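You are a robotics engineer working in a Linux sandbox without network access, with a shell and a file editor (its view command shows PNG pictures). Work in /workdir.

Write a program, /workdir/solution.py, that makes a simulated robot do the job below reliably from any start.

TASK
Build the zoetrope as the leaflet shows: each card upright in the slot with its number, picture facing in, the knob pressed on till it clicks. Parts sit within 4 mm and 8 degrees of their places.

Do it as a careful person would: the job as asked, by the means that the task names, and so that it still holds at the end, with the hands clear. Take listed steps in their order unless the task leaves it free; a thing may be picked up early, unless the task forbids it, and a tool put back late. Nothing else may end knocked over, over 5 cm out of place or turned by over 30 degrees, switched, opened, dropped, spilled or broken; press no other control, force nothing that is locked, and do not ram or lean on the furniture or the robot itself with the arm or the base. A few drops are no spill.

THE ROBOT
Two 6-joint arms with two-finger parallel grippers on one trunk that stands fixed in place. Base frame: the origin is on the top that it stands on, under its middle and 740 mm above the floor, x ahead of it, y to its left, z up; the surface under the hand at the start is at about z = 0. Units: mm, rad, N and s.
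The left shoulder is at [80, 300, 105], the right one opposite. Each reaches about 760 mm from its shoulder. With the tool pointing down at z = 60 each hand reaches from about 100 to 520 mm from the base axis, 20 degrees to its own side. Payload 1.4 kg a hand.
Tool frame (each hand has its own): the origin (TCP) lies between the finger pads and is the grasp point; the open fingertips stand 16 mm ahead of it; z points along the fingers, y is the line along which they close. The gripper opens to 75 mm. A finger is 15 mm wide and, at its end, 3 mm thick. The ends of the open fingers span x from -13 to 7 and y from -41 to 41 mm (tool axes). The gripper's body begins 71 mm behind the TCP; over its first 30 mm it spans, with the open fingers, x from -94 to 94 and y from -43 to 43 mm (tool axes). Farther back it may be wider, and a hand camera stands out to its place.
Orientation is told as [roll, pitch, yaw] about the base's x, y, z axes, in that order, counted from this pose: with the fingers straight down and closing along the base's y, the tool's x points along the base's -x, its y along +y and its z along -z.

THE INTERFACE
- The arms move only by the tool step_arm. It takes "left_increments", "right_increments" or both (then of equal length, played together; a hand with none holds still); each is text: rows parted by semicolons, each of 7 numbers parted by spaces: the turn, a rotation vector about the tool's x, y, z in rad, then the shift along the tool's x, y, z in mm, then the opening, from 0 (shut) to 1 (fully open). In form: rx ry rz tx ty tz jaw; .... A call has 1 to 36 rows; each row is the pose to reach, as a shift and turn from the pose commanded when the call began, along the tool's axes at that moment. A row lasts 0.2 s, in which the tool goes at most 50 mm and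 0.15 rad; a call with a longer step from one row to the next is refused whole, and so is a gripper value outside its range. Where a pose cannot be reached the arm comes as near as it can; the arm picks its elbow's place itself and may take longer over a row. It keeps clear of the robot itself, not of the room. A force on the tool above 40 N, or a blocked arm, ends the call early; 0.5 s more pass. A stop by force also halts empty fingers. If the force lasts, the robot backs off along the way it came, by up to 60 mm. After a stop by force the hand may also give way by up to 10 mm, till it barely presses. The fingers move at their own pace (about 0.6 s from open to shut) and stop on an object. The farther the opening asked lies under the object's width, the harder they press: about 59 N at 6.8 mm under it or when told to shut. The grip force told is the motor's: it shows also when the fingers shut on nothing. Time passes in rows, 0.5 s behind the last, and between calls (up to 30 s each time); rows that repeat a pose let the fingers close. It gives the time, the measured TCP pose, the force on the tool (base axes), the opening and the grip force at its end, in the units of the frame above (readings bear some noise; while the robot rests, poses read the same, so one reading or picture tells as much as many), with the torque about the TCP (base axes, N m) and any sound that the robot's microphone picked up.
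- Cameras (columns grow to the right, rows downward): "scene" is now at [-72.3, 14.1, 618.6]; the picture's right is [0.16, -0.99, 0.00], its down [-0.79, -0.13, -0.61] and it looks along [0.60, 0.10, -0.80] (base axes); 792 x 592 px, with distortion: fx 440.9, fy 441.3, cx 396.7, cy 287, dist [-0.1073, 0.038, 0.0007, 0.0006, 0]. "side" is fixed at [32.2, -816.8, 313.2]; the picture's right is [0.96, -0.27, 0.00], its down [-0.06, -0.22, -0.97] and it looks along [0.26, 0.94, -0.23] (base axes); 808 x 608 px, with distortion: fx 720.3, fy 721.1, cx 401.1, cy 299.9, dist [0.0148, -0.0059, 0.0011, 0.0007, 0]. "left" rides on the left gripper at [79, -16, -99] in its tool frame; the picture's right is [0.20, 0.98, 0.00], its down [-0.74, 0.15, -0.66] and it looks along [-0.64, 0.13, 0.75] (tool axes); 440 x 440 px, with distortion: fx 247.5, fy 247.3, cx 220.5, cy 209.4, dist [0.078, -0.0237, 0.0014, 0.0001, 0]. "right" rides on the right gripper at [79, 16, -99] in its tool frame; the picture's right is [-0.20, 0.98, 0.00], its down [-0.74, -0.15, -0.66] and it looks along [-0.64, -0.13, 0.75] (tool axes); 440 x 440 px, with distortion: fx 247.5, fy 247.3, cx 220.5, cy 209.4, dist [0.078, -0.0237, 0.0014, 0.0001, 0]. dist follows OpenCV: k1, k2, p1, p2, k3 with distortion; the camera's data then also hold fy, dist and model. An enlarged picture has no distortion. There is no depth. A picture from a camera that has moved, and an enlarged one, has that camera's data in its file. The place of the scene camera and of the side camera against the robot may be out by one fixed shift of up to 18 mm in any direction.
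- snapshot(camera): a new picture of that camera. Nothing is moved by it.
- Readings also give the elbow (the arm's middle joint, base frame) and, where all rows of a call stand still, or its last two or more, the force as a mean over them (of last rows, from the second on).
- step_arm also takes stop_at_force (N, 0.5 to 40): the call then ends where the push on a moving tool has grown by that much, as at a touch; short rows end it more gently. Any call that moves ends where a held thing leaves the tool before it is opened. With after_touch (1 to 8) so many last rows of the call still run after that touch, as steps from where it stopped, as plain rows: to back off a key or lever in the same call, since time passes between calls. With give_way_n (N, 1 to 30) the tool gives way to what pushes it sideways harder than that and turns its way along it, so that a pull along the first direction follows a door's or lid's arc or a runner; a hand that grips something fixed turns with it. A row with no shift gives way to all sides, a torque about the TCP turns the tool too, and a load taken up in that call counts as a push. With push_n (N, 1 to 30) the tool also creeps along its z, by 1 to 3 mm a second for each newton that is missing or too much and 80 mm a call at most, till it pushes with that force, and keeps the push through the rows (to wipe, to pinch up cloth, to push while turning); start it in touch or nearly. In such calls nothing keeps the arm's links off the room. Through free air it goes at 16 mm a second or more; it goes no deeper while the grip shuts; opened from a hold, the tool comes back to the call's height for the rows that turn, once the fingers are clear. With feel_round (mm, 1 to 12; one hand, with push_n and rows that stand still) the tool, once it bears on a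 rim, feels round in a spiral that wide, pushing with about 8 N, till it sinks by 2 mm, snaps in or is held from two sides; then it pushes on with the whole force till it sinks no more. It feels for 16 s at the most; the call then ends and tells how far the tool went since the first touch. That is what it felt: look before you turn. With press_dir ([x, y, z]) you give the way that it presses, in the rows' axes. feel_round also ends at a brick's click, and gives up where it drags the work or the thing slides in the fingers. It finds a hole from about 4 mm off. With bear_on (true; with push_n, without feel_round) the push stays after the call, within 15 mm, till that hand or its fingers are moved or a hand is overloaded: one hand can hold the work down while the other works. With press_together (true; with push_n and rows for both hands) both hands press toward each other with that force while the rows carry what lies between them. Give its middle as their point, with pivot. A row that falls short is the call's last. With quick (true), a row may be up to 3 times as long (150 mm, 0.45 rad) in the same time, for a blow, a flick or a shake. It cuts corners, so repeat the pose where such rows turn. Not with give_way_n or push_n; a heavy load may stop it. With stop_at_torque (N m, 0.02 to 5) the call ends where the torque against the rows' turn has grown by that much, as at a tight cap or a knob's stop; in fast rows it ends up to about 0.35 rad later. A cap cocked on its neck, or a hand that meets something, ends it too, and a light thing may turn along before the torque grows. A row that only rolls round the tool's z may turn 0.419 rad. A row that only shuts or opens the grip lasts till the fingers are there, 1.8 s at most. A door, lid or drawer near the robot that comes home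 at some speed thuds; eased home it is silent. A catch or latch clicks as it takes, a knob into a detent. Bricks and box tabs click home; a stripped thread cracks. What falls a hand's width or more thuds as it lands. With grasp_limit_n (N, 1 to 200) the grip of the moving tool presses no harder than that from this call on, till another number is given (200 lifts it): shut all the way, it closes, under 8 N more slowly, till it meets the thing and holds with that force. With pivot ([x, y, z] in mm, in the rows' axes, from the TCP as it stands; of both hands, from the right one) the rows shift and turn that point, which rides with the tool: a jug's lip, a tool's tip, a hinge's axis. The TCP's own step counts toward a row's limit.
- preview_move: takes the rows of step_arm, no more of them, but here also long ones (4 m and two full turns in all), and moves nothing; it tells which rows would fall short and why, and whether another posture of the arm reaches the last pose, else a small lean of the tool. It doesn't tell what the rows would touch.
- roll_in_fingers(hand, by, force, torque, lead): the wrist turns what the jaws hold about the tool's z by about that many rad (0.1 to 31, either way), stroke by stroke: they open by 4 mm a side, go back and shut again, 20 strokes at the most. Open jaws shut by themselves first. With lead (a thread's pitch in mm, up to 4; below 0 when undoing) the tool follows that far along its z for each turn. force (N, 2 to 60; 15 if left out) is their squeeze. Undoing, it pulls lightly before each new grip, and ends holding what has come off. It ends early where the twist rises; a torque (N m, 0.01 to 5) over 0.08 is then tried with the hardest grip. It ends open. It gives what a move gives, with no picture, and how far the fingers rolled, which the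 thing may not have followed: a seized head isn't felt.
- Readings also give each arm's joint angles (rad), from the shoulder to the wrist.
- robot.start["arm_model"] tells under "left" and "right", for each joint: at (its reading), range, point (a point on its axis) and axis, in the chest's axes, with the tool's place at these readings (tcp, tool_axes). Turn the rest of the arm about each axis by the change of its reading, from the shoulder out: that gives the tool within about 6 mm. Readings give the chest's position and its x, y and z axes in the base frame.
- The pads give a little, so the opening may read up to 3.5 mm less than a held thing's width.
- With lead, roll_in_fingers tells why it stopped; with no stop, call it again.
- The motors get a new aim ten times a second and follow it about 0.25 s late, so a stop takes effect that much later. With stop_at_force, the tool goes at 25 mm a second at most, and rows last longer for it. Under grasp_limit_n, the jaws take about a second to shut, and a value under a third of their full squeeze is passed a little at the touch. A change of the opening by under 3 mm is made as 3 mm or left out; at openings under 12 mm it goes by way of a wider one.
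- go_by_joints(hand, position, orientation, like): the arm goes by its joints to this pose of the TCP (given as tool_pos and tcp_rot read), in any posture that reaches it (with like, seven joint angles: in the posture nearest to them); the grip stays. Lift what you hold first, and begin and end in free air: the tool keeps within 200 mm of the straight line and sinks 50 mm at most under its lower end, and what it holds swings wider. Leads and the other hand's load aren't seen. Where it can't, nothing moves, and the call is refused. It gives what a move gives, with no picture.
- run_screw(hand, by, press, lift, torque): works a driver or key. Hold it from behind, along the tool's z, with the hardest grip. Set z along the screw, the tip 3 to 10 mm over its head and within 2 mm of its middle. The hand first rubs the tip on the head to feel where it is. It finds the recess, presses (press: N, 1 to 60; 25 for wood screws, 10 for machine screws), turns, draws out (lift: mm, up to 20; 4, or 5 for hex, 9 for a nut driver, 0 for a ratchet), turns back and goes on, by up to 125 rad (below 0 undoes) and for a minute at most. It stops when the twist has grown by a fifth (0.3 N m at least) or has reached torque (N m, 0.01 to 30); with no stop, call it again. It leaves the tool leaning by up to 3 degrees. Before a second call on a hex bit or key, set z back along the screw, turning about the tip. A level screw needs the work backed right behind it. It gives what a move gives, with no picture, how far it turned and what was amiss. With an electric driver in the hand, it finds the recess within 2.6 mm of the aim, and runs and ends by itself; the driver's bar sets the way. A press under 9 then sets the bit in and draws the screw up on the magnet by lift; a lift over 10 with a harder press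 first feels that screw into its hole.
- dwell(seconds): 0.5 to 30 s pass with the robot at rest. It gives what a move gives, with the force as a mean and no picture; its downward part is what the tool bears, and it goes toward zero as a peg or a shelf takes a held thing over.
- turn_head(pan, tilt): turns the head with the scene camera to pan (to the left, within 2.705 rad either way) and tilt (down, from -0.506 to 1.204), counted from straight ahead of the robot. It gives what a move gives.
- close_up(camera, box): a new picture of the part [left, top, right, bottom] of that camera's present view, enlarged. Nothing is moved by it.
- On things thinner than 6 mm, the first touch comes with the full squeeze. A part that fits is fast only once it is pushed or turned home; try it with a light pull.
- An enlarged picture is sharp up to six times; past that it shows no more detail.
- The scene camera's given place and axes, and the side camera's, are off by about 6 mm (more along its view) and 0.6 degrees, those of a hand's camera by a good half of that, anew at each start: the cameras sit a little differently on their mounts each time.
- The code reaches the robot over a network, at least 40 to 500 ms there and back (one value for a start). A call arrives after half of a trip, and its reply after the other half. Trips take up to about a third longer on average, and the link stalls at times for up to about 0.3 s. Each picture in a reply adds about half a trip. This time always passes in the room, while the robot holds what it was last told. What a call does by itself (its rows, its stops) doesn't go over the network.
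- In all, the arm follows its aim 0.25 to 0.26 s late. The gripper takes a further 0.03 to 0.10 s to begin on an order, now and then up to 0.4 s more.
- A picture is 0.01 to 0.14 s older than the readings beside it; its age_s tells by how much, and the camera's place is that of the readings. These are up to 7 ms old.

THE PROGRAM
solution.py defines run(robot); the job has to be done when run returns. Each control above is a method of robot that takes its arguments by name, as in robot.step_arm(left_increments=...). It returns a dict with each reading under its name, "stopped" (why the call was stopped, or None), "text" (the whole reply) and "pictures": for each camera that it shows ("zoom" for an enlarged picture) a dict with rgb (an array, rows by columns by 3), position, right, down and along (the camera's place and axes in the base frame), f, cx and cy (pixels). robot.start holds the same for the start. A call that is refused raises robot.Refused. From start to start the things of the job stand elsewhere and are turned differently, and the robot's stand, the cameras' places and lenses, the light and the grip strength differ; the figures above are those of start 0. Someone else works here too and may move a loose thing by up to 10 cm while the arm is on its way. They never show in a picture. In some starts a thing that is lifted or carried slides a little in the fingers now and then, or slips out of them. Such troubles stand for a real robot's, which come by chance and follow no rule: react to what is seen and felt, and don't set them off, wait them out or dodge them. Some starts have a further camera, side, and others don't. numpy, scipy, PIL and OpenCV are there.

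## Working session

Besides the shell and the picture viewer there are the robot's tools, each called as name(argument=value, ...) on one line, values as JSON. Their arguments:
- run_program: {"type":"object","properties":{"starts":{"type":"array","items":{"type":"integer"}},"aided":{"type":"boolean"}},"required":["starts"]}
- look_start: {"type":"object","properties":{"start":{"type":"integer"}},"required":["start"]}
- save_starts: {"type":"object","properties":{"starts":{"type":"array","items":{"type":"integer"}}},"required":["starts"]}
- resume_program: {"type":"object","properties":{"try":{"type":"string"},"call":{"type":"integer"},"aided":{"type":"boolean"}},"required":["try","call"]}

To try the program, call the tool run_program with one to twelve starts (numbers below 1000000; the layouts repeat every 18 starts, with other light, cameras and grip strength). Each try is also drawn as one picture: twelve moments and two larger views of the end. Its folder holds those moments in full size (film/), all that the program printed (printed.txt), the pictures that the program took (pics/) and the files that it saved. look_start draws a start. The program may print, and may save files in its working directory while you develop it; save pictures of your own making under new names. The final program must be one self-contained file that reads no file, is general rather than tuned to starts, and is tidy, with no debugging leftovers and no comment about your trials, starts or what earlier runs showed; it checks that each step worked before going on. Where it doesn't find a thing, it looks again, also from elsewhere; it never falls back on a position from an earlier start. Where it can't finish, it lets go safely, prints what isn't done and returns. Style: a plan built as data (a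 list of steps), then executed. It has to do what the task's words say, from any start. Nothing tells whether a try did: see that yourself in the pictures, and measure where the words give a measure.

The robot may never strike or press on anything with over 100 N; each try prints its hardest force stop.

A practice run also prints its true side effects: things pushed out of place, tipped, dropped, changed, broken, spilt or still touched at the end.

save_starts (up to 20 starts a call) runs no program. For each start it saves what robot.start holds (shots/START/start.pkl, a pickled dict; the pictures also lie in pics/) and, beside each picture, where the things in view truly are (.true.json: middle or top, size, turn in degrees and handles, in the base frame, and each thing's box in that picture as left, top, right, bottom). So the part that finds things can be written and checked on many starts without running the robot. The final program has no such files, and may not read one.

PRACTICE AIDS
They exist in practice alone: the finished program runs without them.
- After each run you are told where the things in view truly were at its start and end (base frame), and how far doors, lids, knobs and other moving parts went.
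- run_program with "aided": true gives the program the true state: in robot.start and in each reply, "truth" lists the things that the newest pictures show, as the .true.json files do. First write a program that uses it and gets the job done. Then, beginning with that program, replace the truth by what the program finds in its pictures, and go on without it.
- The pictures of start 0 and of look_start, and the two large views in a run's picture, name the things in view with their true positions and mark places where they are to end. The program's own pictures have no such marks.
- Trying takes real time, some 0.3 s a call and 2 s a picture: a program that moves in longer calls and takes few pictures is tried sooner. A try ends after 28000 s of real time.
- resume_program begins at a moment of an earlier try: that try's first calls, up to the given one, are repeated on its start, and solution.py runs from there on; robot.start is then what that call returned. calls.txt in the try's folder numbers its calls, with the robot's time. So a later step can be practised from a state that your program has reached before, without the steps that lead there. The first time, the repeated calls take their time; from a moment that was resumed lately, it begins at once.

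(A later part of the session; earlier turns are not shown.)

```bash
cd /workdir; d=$(ls -d runs/010*); grep -v "  see\| drive \| grip " $d/log.txt | cut -c1-200 | head -150
```

```text
  0 TURN -45
 11 PICK card 3 right cost 7.9 lean 35 at [ 448.5 -175.4    9.7] q [0.2 0.5 1.5 1.1 0.6 1.4] to [423.2  14.1  51.2] [0.6 0.5 1.3 0.8 0.4 0.6]
 19  in hand [0.3 3.3 1.5] r[ 1.  -0.1  0.4]
 21  rel card 3 [24.6  1.  29.4] r[-0.3  0.2 -0.1] 1.30
 24  rel card 3 [ 0.8 -2.9 11.3] r[-0.8  0.  -0.2] 0.50
 27  rel card 3 [-0.3 -0.8 11.6] r[-0.2  0.2 -0.2] 0.42
 29  rel card 3 [0.  1.  1.9] r[ 0.1  0.  -0. ] 0.65
 32  rel card 3 [-0.   0.   0.2] r[-0.2  0.1 -0. ] 1.00
 32 SAVED 9 real 472 sim 303 cpu 3
 32 PICK card 4 right cost 8.4 lean 20 at [ 259.  -320.2    9.9] q [-0.2 -0.2  2.2  1.2  0.3  1.8] to [405.4 -17.1  51.2] [0.7 0.5 1.2 1.1 0.  0.1]
 40  in hand [0. 1. 0.] r[0.1 0.1 0.2]
 42  rel card 4 [24.9  0.9 27.5] r[-0.8  0.2  0.2] 1.26
 46  rel card 4 [ 1.6  2.5 14.7] r[ 1.  -0.  -0.1] 0.38
 48  rel card 4 [ 0.5 -0.3 13.5] r[ 0.1 -0.1 -0.1] 0.55
 50  rel card 4 [ 0.7 -1.3 10.1] r[ 1.2 -2.  -2.7] 0.75
 53  rel card 4 [-2.4 -2.1 10.2] r[-0.3  1.9 -0.9] 0.54
 56  rel card 4 [ 1.6 -0.8 11. ] r[-0.1  0.3 -0.3] 0.47
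 58  rel card 4 [ 0.3  0.4 12.5] r[ 0.  -0.1  0.1] 0.52
 60  rel card 4 [ 0.   0.1 -0.7] r[-0.2 -0.   0.8] 0.62
 63  rel card 4 [ 0.  -0.3 -0.1] r[-0.4  0.1  0.6] 0.99
 63 SAVED 10 real 559 sim 343 cpu 6
 63 PICK card 5 right cost 6.3 lean 25 at [ 353.4 -176.     9.4] q [0.3 0.1 1.9 1.  0.4 1.2] to [378.3 -33.9  50.8] [ 0.7  0.3  1.5  0.9 -0.2 -0.4]
 70  in hand [0.2 0.6 0.8] r[ 0.3 -0.   0.2]
 72  rel card 5 [24.7 -1.1 28.3] r[ 2.1  0.1 -0.3] 1.24
 76  rel card 5 [-0.5  1.8 10.6] r[-0.5  0.5 -0.1] 0.41
 78  rel card 5 [-0.9  1.1 12.4] r[-0.1  0.1  0.2] 0.53
 80  rel card 5 [-0.4  0.3 12.6] r[-0.2  0.   0.1] 0.54
 82  rel card 5 [-0.2  0.2  1.9] r[ 0.3  0.2 -0.4] 0.66
 85  rel card 5 [-0.1  0.3 -0.1] r[-0.4  4.2  0. ] 0.92
 85 SAVED 11 real 619 sim 372 cpu 8
 85 PICK card 6 right cost 9.1 lean 15 at [ 449.2 -319.4    9.3] q [-0.1  0.5  1.4  1.3  0.2  1.6] to [343.9 -35.8  50.7] [ 0.7  0.4  1.4  1.2 -0.2 -0.9]
 93  in hand [0.1 0.2 1.6] r[-0.4  0.4  0.1]
 95  rel card 6 [24.3 -0.1 29. ] r[-0.3 -0.1  0.2] 1.28
 99  rel card 6 [ 0.6 -0.  15.1] r[ 0.9 -0.2 -0.1] 0.42
101  rel card 6 [0.1 0.3 3. ] r[ 0.7 -1.6  0.9] 0.74
104  rel card 6 [ 0.1 -0.2 -0.1] r[-0.7 -0.1  0.1] 0.96
104 SAVED 12 real 676 sim 402 cpu 10
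104 TURN -120
115 PICK card 7 left cost 6.1 lean 25 at [ 257.9 -104.3    9.7] q [-1.1  0.5  1.5  0.8 -0.2 -0.4] to [335.1  95.5  51.3] [-0.7  0.1  1.7  1.   0.4  1.1]
123  in hand [ 0.3 -0.3 -0.5] r[ 0.3  0.  -0.2]
125  rel card 7 [21.8 -0.6 29.6] r[ 0.1 -0.1 -0.2] 1.26
129  rel card 7 [ 1.5  0.1 12.6] r[0.6 0.2 0.5] 0.53
132  rel card 7 [ 0.4  0.1 12.7] r[-0.1 -0.2 -0.1] 0.60
136  rel card 7 [0.8 0.1 1.1] r[-0.2 -0.3 -0.3] 1.08
139  rel card 7 [ 0.  -0.5 -0.4] r[ 0.2  0.1 -0. ] 1.07
139 SAVED 13 real 801 sim 460 cpu 14
139 TURN -90
149 PICK card 8 right cost 9.0 lean 30 at [ 448.6 -247.3    9.5] q [0.  0.5 1.5 1.2 0.5 1.5] to [424.   18.7  51.2] [0.6 0.6 1.1 1.  0.3 0.6]
157  in hand [0.2 0.1 0.7] r[-0.   0.1  0.3]
159  rel card 8 [21.6  0.9 28.8] r[-0.4  0.   0.3] 1.17
162  rel card 8 [ 3.1 -1.7 14.9] r[ 0.3 -0.1 -0.3] 0.47
164  rel card 8 [ 0.7  0.5 11.9] r[ 0.1  0.1 -0.1] 0.56
166  rel card 8 [ 0.1  0.3 -0.6] r[-0.  -0.4  1. ] 0.68
169  rel card 8 [ 0.  -0.1 -0. ] r[-0.6  0.1  0.6] 0.99
169 SAVED 14 real 907 sim 509 cpu 16
169 PICK card 9 right cost 7.0 lean 25 at [ 353.5 -247.7    9.6] q [0.1 0.1 1.9 1.1 0.4 1.5] to [407.9 -14.2  51. ] [0.7 0.5 1.3 0.9 0.1 0.1]
176  in hand [0.1 1.  0.3] r[0.2 0.  0.2]
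178  rel card 9 [22.8 -0.5 29.4] r[-0.1  0.3  0.5] 1.23
182  rel card 9 [ 1.3 -1.1 11.5] r[-0.   0.1 -0.3] 0.40
184  rel card 9 [ 0.3  1.5 13.3] r[0.3 0.  0. ] 0.50
186  rel card 9 [-0.6 -0.2 11.7] r[-0.1  0.1  0. ] 0.52
188  rel card 9 [0.  0.4 1.9] r[-0.2 -0.1  0.5] 0.63
191  rel card 9 [-0.  -0.3 -0.3] r[-0.5  0.1  0.4] 1.00
191 SAVED 15 real 967 sim 536 cpu 18
191 PICK card 10 right cost 6.7 lean 20 at [ 258.5 -248.1    9.6] q [ 0.2 -0.3  2.2  1.1  0.3  1.4] to [377.5 -33.8  50.9] [ 0.7  0.4  1.4  1.  -0.1 -0.4]
199  in hand [ 0.1  0.6 -0. ] r[0.  0.1 0.2]
201  rel card 10 [24.7  0.2 30.4] r[-0.3  0.2  0. ] 1.25
205  rel card 10 [ 2.1 -1.5 13.6] r[ 0.3  0.  -0.5] 0.47
208  rel card 10 [-0.5  0.2 12.8] r[-0.1  0.1 -0.1] 0.56
210  rel card 10 [ 0.1  0.4 -0.6] r[-0.3 -0.2  0.7] 0.68
213  rel card 10 [ 0. -0. -0.] r[-0.7  0.   0.8] 0.98
213 SAVED 16 real 1029 sim 566 cpu 20
213 PICK card 11 right cost 7.6 lean 30 at [ 447.9 -103.2    9.4] q [0.4 0.5 1.4 1.  0.5 1.1] to [341.6 -35.1  50.9] [ 0.9  0.3  1.6  1.  -0.5 -1. ]
221  in hand [0.2 0.9 0.7] r[ 0.7 -0.   0.2]
223  rel card 11 [24.1 -0.  30.1] r[0.1 0.3 0.5] 1.26
227  rel card 11 [ 0.4 -1.4 12.9] r[-0.1  0.1 -0.1] 0.44
231  rel card 11 [-0.9 -0.5 12. ] r[-0.2  0.   0.1] 0.37
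233  rel card 11 [-0.2  0.5  0.7] r[0.1 0.1 0.4] 0.63
236  rel card 11 [-0.1  0.2 -0. ] r[-0.5 -0.   0.2] 0.99
236 SAVED 17 real 1091 sim 599 cpu 22
236 TURN 30
249 PICK card 12 right cost 6.8 lean 25 at [ 352.9 -103.6    9.6] q [0.5 0.2 1.8 0.9 0.4 1. ] to [340.4 -35.5  51.4] [ 0.8  0.3  1.5  1.1 -0.4 -1. ]
257  in hand [ 0.1 -1.1  1. ] r[0.3 0.1 0.2]
259  rel card 12 [24.3  1.3 31.3] r[-0.2  0.4 -0.1] 1.21
263  rel card 12 [-0.8 -0.5 13. ] r[ 0.3  0.1 -0.1] 0.44
267  rel card 12 [ 0.  -0.2  0.9] r[0.1 0.1 0.9] 0.39
270  rel card 12 [ 0.   0.5 -0.2] r[-0.6  0.1  0.7] 1.05
270 SAVED 18 real 1194 sim 649 cpu 25
270 PICK ring left cost 5.0 lean 30 at [431.6 222.1   9.5] q [-0.2  0.2  2.   0.4 -0.   0. ] to [357.2  31.1 109.6] [-0.8  0.2  1.6  0.8  0.1  0.3]
273 PRINT put the ring on the spindle: the ring is not where it was
275 FOUND ring [381.4 184.1  21.7] tilt 0 yaw -89
275 PICK ring left cost 4.9 lean 30 at [381.4 184.1   9.7] q [-0.3  0.   2.2  0.4 -0.1 -0.1] to [357.2  31.1 109.6] [-0.7  0.2  1.6  0.8 -0.   0. ]
282  in hand [-0.6 -0.9 -0.3] r[0.  0.2 0.1]
285  rel ring [  0.2  -1.2 162.3] r[-0.1 -0.6 -0. ] 0.44
288  rel ring [ -0.7  -1.9 138.4] r[-0.2 -0.1  0. ] 0.33
290  rel ring [ -0.2  -0.6 138.6] r[ 0.  -0.2 -0. ] 0.38
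294  rel ring [ -0.4   0.1 125. ] r[-0.2  0.2 -0. ] 0.40
298  rel ring [-1.1 -1.3 97.8] r[ 0.5 -0.4 -0. ] 0.64
298 SAVED 19 real 1256 sim 685 cpu 28
298 PICK washer right cost 6.1 lean 35 at [247.2 141.1  17.9] q [ 1.2  0.5  1.7  0.4 -0.1 -0.1] to [357.1  31.3 133.7] [ 0.8  0.3  1.5  0.8 -0.  -0.1]
306  in hand [-0.5 -0.7  0.4] r[ 0.3 -0.9 -0.2]
310  rel washer [ -3.   -2.6 156.3] r[-12.2  17.    1.8] 3.34
314 PRINT put the washer on the spindle: the washer is not at the spindle
346 FOUND washer [ -61.3 -570.     7.2] tilt 50 yaw -55
348 PICK washer right cost 6.3 lean 45 at [ -61.4 -567.1    5.2] q [-1.9  0.4  1.8  1.  -0.1  0.2] to [357.3  31.3 134. ] [ 0.8  0.1  1.8  0.5 -0.  -0.1]
351 PRINT put the washer on the spindle: the washer is not where it was
357 FOUND washer [292.  491.5  12.8] tilt 51 yaw 55
357 PICK washer left cost 6.4 lean 40 at [291.6 488.6  10.8] q [ 0.9  0.4  1.8  1.  -0.3  0.4] to [357.6  31.5 133.9] [-0.7  0.   1.8  0.6 -0.1  0. ]
360 PRINT put the washer on the spindle: the washer is not where it was
366 FOUND washer [-63.9 -38.    9.7] tilt 95 yaw -84
366 PRINT put the washer on the spindle: no hand can take the washer as it lies
372 FOUND washer [-63.9 -37.9   9.7] tilt 95 yaw -84
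372 PRINT put the washer on the spindle: no hand can take the washer as it lies
372 SAVED 20 real 1415 sim 772 cpu 61
372 PRINT Not done: put the washer on the spindle; press the knob on till it clicks
374 END
```

```bash
cd /workdir && ls && wc -l src/* devlog.py && cat build.sh && cat src/a_kin.py src/b_view.py
```

```text
build.sh
devlog.py
final.py
mont.py
pics
runs
shots
solution.py
src
start0
t1.py
t10.py
t11.py
t12.py
t13.py
t14.py
t15.py
t2.py
t3.py
t4.py
t5.py
t6.py
t7.py
t8.py
t9.py
v
x1.py
x2.py
x3.py
x4.py
x5.py
x6.py
xlib.py
  148 src/a_kin.py
  240 src/b_view.py
  103 src/c_fit.py
  226 src/d_kit.py
  120 src/e_belief.py
  211 src/f_rig.py
  110 src/g_eyes.py
  210 src/g_find.py
  152 src/h_plan.py
  355 src/i_job.py
   94 devlog.py
 1969 total
#!/bin/bash
# usage: build.sh [python line appended]
cd /workdir; cat src/a_kin.py src/b_view.py src/c_fit.py src/d_kit.py src/e_belief.py src/f_rig.py src/g_eyes.py src/g_find.py src/h_plan.py src/i_job.py > final.py
if [ "$1" = final ]; then cp final.py solution.py; else (cat final.py devlog.py; echo "$1") > solution.py; fi
python3 -c "exec(open('final.py').read())"
import math
from contextlib import suppress
from dataclasses import dataclass
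from functools import cached_property, lru_cache
from itertools import chain, product

import numpy as np
import cv2
from scipy.optimize import linear_sum_assignment
from scipy.spatial import ConvexHull, cKDTree
from scipy.spatial.transform import Rotation

EX, EY, EZ = np.eye(3)
DOWN = np.diag([-1.0, 1.0, -1.0])


# ---------------------------------------------------------------- geometry

def rot(v):
    return cv2.Rodrigues(np.asarray(v, float))[0]


def rotvec(R):
    return Rotation.from_matrix(R).as_rotvec()


def frame(R=None, p=(0, 0, 0)):
    T = np.eye(4)
    if R is not None:
        T[:3, :3] = R
    T[:3, 3] = p
    return T


def inv(T):
    return frame(T[:3, :3].T, -T[:3, :3].T @ T[:3, 3])


def apply(T, X):
    return np.asarray(X, float) @ T[:3, :3].T + T[:3, 3]


def norm(v):
    return float(np.linalg.norm(v))


def unit(v):
    return np.asarray(v, float) / max(norm(v), 1e-12)


def wrap(a, period=2 * math.pi):
    return (a + period / 2) % period - period / 2


def pointing(a, b):
    """A frame at a whose z points to b."""
    z = unit(np.subtract(b, a))
    x = unit(np.cross(EY if abs(z[1]) < 0.9 else EX, z))
    return frame(np.array([x, np.cross(z, x), z]).T, a)


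def spun(angle):
    return frame(rot(EZ * angle))


def raised(T, height):
    return frame(None, EZ * height) @ T


def blend(A, B, share):
    step = inv(A) @ B
    return A @ frame(rot(rotvec(step[:3, :3]) * share), step[:3, 3] * share)


def bearing(v):
    return math.atan2(v[1], v[0])


def tilt(T):
    return math.acos(max(-1.0, min(1.0, T[2, 2])))


def tool_axes(heading, lean):
    """Fingers down, closing across the heading, then leaned to point along it."""
    return rot(EZ * heading) @ rot(-EY * lean) @ DOWN


# ---------------------------------------------------------------- arm kinematics

FOOT = {"left": np.array([60.0, 300.0, 105.0]), "right": np.array([60.0, -300.0, 105.0])}
SHOULDER, UPPER, FORE, FORE_BEND, WRIST = 20.0, 264.0, math.hypot(245, 60), math.atan2(60, 245), 74.0
WRIST_TO_TCP = np.array([44.0, 0.0, 166.25])
Q_LOW = np.array([-2.58, -1.535, 0.035, -1.535, -1.535, -2.059])
Q_HIGH = np.array([2.58, 2.059, 3.054, 1.535, 1.535, 2.059])
STIFFNESS = np.array([80, 80, 80, 10, 10, 10]) * 1000.0     # N mm a radian
LATENESS = np.array([0, 0, 0, 0.47, 0.47, 0.47])            # rows by which the wrist trails the rest


def joints_of(side, reading):
    s = 1 if side == "left" else -1
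    q = reading[side + "_joint angles"]
    return np.array([-s * q[0], q[1], q[3], q[4], s * (q[5] - math.pi / 2), s * q[6]])


def links(side, q):
    """Shoulder, elbow, the two wrist points, and the tool's frame."""
    turn = rot(EZ * q[0])
    fore = q[1] + q[2] - FORE_BEND
    shoulder = FOOT[side] + turn[:, 0] * SHOULDER
    elbow = shoulder + turn @ [UPPER * math.sin(q[1]), 0, UPPER * math.cos(q[1])]
    wrist = elbow + turn @ [FORE * math.sin(fore), 0, FORE * math.cos(fore)]
    pitched = turn @ rot(EY * (q[1] + q[2] + q[3] - math.pi))
    cross = wrist - pitched[:, 2] * WRIST
    R = pitched @ rot(EX * q[4]) @ rot(EZ * q[5]) @ DOWN
    return shoulder, elbow, wrist, cross, frame(R, cross + R @ WRIST_TO_TCP)


def forward(side, q):
    return links(side, q)[4]


def inverse(side, T):
    """Joint angles for a tool frame (limits not checked), or None beyond the arm's length."""
    R = T[:3, :3]
    w = T[:3, 3] - R @ WRIST_TO_TCP - FOOT[side]
    turn = math.atan2(w[1], w[0])
    M = rot(-EZ * turn) @ R @ DOWN
    pitch, swing, roll = math.atan2(M[0, 2], M[2, 2]), -math.asin(max(-1, min(1, M[1, 2]))), math.atan2(M[1, 0], M[1, 1])
    r = math.hypot(w[0], w[1]) - SHOULDER + WRIST * math.sin(pitch)
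    z = w[2] + WRIST * math.cos(pitch)
    c = (r * r + z * z - UPPER ** 2 - FORE ** 2) / (2 * UPPER * FORE)
    if abs(c) >= 1:
        return None
    bend = math.acos(c)
    q1 = math.atan2(r, z) - math.atan2(FORE * math.sin(bend), UPPER + FORE * c)
    q2 = bend + FORE_BEND
    return np.array([turn, q1, q2, wrap(pitch + math.pi - q1 - q2), swing, roll])


def give(side, q, point, force):
    """How far beyond q the joints have to aim for a point of the tool to push with a force."""
    here = apply(forward(side, q), point)
    return np.array([(apply(forward(side, q + 1e-4 * axis), point) - here) @ force for axis in np.eye(6)]) / 1e-4 / STIFFNESS


def pose_of(side, reading):
    R = Rotation.from_euler("xyz", reading[side + "_tcp_rot"]).as_matrix() @ DOWN
    return frame(R, reading[side + "_tool_pos"])


# ---------------------------------------------------------------- pictures

# An edge's cue is the mix of red, green and blue that is higher inside the edge than outside it.
NONE, ANY, DARK, RED, GOLD, WHITE, BUFF = range(7)
CUES = {DARK: (-0.4, -0.4, -0.2), RED: (0.8, -1.2, 0.0), GOLD: (0.6, 0.0, -1.1), WHITE: (-0.5, 0.0, 1.3), BUFF: (0.75, 0.75, -1.5)}


class View:
    """A picture as a pinhole camera would take it."""

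    def __init__(self, picture, camera):
        self.camera = camera
        self.f = np.array([picture["f"], picture.get("fy", picture["f"])], float)
        self.c = np.array([picture["cx"], picture["cy"]], float)
        self.rgb = np.ascontiguousarray(picture["rgb"], np.uint8)
        if picture.get("dist") is not None:
            self.rgb = cv2.undistort(self.rgb, lens_of(picture)[0], lens_of(picture)[1])
        self.size = np.array(self.rgb.shape[1::-1])
        self.blurs = {}
        grain = self.blurred(0.8)[::3, ::3] - self.blurred(1.6)[::3, ::3]
        self.grain = 1.5 * float(np.median(np.abs(grain)))

    def blurred(self, sigma):
        if sigma not in self.blurs:
            self.blurs[sigma] = cv2.GaussianBlur(self.rgb.astype(np.float32), (0, 0), sigma)
        return self.blurs[sigma]

    def pixels(self, Y):
        return Y[..., :2] / np.maximum(Y[..., 2:], 1.0) * self.f + self.c

    def rays(self, uv):
        xy = (np.asarray(uv, float) - self.c) / self.f
        return np.concatenate([xy, np.ones(xy.shape[:-1] + (1,))], -1)

    def shows(self, uv, border=3):
        return ((uv >= border) & (uv <= self.size - 1 - border)).all(-1)


def lens_of(picture):
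    K = np.array([[picture["f"], 0, picture["cx"]], [0, picture.get("fy", picture["f"]), picture["cy"]], [0, 0, 1.0]])
    return K, np.array(picture["dist"], float) if picture.get("dist") is not None else np.zeros(5)


def camera_frame(picture):
    axes = np.array([picture["right"], picture["down"], picture["along"]], float).T
    return frame(Rotation.from_matrix(axes).as_matrix(), picture["position"])


def sample(image, uv):
    uv = np.asarray(uv, np.float32)
    grid = uv.reshape(-1, uv.shape[-2], 2)
    out = cv2.remap(image, grid, None, cv2.INTER_LINEAR, borderMode=cv2.BORDER_REPLICATE)
    return out.reshape(uv.shape[:-1] + image.shape[2:])


def dots(a, b):
    return (a * b).sum(-1)


# ---------------------------------------------------------------- shapes

class Solid:
    """A convex lump, for what hides what and for clearances."""

    def __init__(self, corners):
        self.corners = np.asarray(corners, float)
        self.planes = np.unique(ConvexHull(self.corners).equations.round(5), axis=0)
        self.middle = (self.corners.min(0) + self.corners.max(0)) / 2
        self.radius = np.linalg.norm(self.corners - self.middle, axis=1).max()

    def distance(self, X):
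        return (X @ self.planes[:, :3].T + self.planes[:, 3]).max(-1)

    def hides(self, X, eye, grow):
        way = eye - X
        t = np.clip(dots(self.middle - X, way) / dots(way, way), 0, 1)
        near = np.linalg.norm(X + t[:, None] * way - self.middle, axis=1) < self.radius + max(grow, 0)
        if near.any():
            out = X[near] @ self.planes[:, :3].T + self.planes[:, 3] - grow
            rate = way[near] @ self.planes[:, :3].T + 1e-9
            t = -out / rate
            near[near] = np.where(rate < 0, t, 0).max(1).clip(0) < np.where(rate > 0, t, 1).min(1).clip(None, 1)
        return near


def block(xs, ys, zs):
    return np.array([(x, y, z) for x in xs for y in ys for z in zs], float)


def circle(r, z, n=16, phase=0.0):
    a = phase + np.arange(n) * 2 * math.pi / n
    return np.stack([r * np.cos(a), r * np.sin(a), np.full(n, float(z))], 1)


def rod(a, b, r, rings=2):
    return apply(pointing(a, b), np.vstack([circle(r, z, 8) for z in np.linspace(0, math.dist(a, b), rings)]))


class Shape:
    """Points on a part's edges. Each has two faces, and cues for when the first, the second or both show."""

    def __init__(self, pitch):
        self.pitch, self.rows, self.flanks, self.solids = pitch, np.zeros((0, 15)), [], []
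        self.pattern = None

    @cached_property
    def cloud(self):
        """Points that stand for the part in clearances and in framing pictures."""
        points = np.vstack([solid.corners for solid in self.solids] + [self.rows[:, :3]])
        return points[np.unique(np.floor(points / 4), axis=0, return_index=True)[1]]

    @cached_property
    def middle(self):
        return (self.cloud.min(0) + self.cloud.max(0)) / 2

    @cached_property
    def radius(self):
        return float(np.linalg.norm(self.cloud - self.middle, axis=1).max())

    def add(self, *columns):
        n = len(columns[0])
        self.rows = np.vstack([self.rows, np.hstack([np.broadcast_to(c, (n, 3)) for c in columns])])

    def spread(self, length):
        n = max(1, round(length / self.pitch))
        return ((np.arange(n) + 0.5) / n)[:, None]

    def line(self, a, b, face1, face2, cues, R=np.eye(3)):
        a, b = R @ a, R @ b
        self.add(a + (b - a) * self.spread(norm(b - a)), unit(b - a), R @ unit(face1), R @ unit(face2), cues)

    def painted(self, a, b, face, cue):
        """A border between colours on a flat face; the cue's inside lies left of the way from a to b."""
        out = 0.01 * unit(np.cross(np.subtract(b, a), face))
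        self.line(a, b, face - out, face + out, (NONE, NONE, cue))

    def rim(self, r, z, face1, face2, cues):
        """A circular edge; its faces are given as (outward, upward)."""
        out = circle(1, 0, max(12, round(2 * math.pi * r / self.pitch)))
        faces = [out * unit(f)[0] + EZ * unit(f)[1] for f in (face1, face2)]
        self.add(out * r + EZ * z, np.cross(EZ, out), *faces, cues)

    def turned(self, profile, cue, creases=(), skip=()):
        """A convex body of revolution from (radius, height) pairs, bottom to top."""
        faces = [(0, -1)] + [(b[1] - a[1], a[0] - b[0]) for a, b in zip(profile, profile[1:])] + [(0, 1)]
        for k, (r, z) in enumerate(profile):
            if k not in skip:
                self.rim(r, z, faces[k], faces[k + 1], (cue, cue, ANY if k in creases else NONE))
        self.flanks += [(*a, *b, cue) for a, b in zip(profile, profile[1:]) if math.dist(a, b) > 2]
        self.solids.append(Solid(np.vstack([circle(r, z) for r, z in profile])))

    def outline(self, eye):
        """Points, tangents, outward directions and cues of the edges that face an eye."""
        P, D, A, B, C = np.split(self.rows, 5, axis=1)
        sight = (eye - P) / np.linalg.norm(eye - P, axis=1, keepdims=True)
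        a, b = dots(A, sight) > 0, dots(B, sight) > 0
        parts = [(P, D, np.where((a & b)[:, None], B - A, A + B), np.select([a & b, a, b], [C[:, 2], C[:, 0], C[:, 1]]))]
        for r0, z0, r1, z1, cue in self.flanks:
            c = (r0 + (r1 - r0) * (eye[2] - z0) / (z1 - z0)) / max(math.hypot(*eye[:2]), 1e-6)
            for s in (-1, 1) if abs(c) < 1 else ():
                out = circle(1, 0, 1, math.atan2(eye[1], eye[0]) + s * math.acos(c))[0]
                way = out * (r1 - r0) + EZ * (z1 - z0)
                X = out * r0 + EZ * z0 + way * self.spread(norm(way))
                parts.append((X, X * 0 + unit(way), X * 0 + out * (z1 - z0) + EZ * (r0 - r1), np.full(len(X), cue)))
        P, D, O, C = (np.concatenate(column) for column in zip(*parts))
        keep = C != NONE
        for solid in self.solids:
            keep &= ~solid.hides(P, eye, -0.3)
        return P[keep], D[keep], O[keep], C[keep].astype(int)


# ---------------------------------------------------------------- matching edges

def image_edges(view, M, P, D, O):
    """Edge points of a part at M in the camera's frame: their places there, pixels and outward normals."""
    Y = apply(M, P)
    uv = view.pixels(Y)
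    along = view.pixels(Y + 0.1 * D @ M[:3, :3].T) - uv
    n = along[:, ::-1] * (1, -1) / (np.linalg.norm(along, axis=1, keepdims=True) + 1e-9)
    return Y, uv, n * np.where(dots(n, view.pixels(Y + 0.1 * O @ M[:3, :3].T) - uv) < 0, -1, 1)[:, None]


def cue_steps(fall, cues):
    """How strongly colour differences (inside less outside) show each edge's cue."""
    out = np.linalg.norm(fall, axis=-1) * 0.6
    for cue in set(cues.tolist()) - {ANY}:
        out[cues == cue] = fall[cues == cue] @ np.array(CUES[cue], np.float32)
    return out


def find_edges(view, uv, n, cues, doubt):
    """Offset along each normal to the likeliest edge within a few `doubt` pixels, and its clearness (0..1)."""
    reach = int(2.5 * doubt + 3)
    s = np.arange(-reach - 1, reach + 2, dtype=float)
    line = uv[:, None] + n[:, None] * s[:, None]
    side = (n[:, ::-1] * (1.5, -1.5))[:, None]
    left, mid, right = (sample(view.blurred(0.8), line + k * side) for k in (-1, 0, 1))
    colour = (left + mid + right) / 3
    fall = colour[:, :-2] - colour[:, 2:]
    step = cue_steps(fall, cues)
    square = dots(fall, fall)
    aslant = dots(left - right, left - right)[:, 1:-1]
    floor = 2.0 + 4.0 * view.grain + 0.02 * colour[:, 1:-1].mean(-1)
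    clear = step.clip(0) ** 2 / (step ** 2 + floor ** 2) * square / (square + aslant + 1e-6)
    peak = np.zeros(step.shape, bool)
    peak[:, 1:-1] = (step[:, 1:-1] >= step[:, :-2]) & (step[:, 1:-1] > step[:, 2:])
    worth = peak * clear * step.clip(0) ** 0.3 * np.exp(-0.5 * (s[1:-1] / (1.5 * doubt + 0.5)) ** 2)
    i, k = np.arange(len(uv)), worth.argmax(1).clip(1, step.shape[1] - 2)
    a, b, c = step[i, k - 1], step[i, k], step[i, k + 1]
    return s[k + 1] + np.clip(0.5 * (a - c) / np.minimum(a - 2 * b + c, -1e-6), -0.5, 0.5), clear[i, k] * peak[i, k]


def likely_shifts(view, uv, n, cues, spread, slack, count):
    """Picture shifts, within the 2 x 2 covariance `spread`, that lay an outline on edges to about `slack` pixels."""
    every = max(1, len(uv) // 160)
    uv, n, cues = uv[::every], n[::every], cues[::every]
    reach = np.minimum(3.5 * np.sqrt(np.diag(spread)), view.size * 0.7)
    cell = max(1.0, slack, reach.max() / 45)
    small = cv2.resize(view.blurred(0.8), None, fx=1 / cell, fy=1 / cell, interpolation=cv2.INTER_AREA)
    small = cv2.GaussianBlur(small, (0, 0), 0.7)
    gx, gy = cv2.Sobel(small, -1, 1, 0) / -4, cv2.Sobel(small, -1, 0, 1) / -4
    rx, ry = np.ceil(reach / cell).astype(int) + 1
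    total = np.zeros((2 * ry + 1, 2 * rx + 1), np.float32)
    at = np.round((uv + 0.5) / cell - 0.5).astype(int)
    for cue in set(cues.tolist()):
        mix = np.array(CUES.get(cue, (0.3, 0.3, 0.4)), np.float32)
        g = np.stack([gx @ mix, gy @ mix], -1)
        g /= np.sqrt(dots(g, g) + (5 + 3 * view.grain) ** 2)[..., None]
        g = np.pad(g, ((2 * ry, 2 * ry), (2 * rx, 2 * rx), (0, 0)))
        for (x, y), normal in zip(at[cues == cue] + (rx, ry), n[cues == cue].astype(np.float32)):
            patch = g[max(y, 0):y + 2 * ry + 1, max(x, 0):x + 2 * rx + 1]
            if min(x, y) >= 0 and patch.shape[:2] == total.shape:
                agree = patch @ normal
                total += (np.abs(agree) if cue == ANY else agree.clip(0)) ** 3
    shifts = np.stack(np.meshgrid(np.arange(-rx, rx + 1), np.arange(-ry, ry + 1)), -1) * cell
    total *= np.exp(-0.02 * dots(shifts @ np.linalg.inv(spread + np.eye(2)), shifts))
    peaks = (total == cv2.dilate(total, np.ones((5, 5)))) & (total >= 0.7 * total.max())
    return shifts[peaks][np.argsort(-total[peaks])[:count]], cell
```

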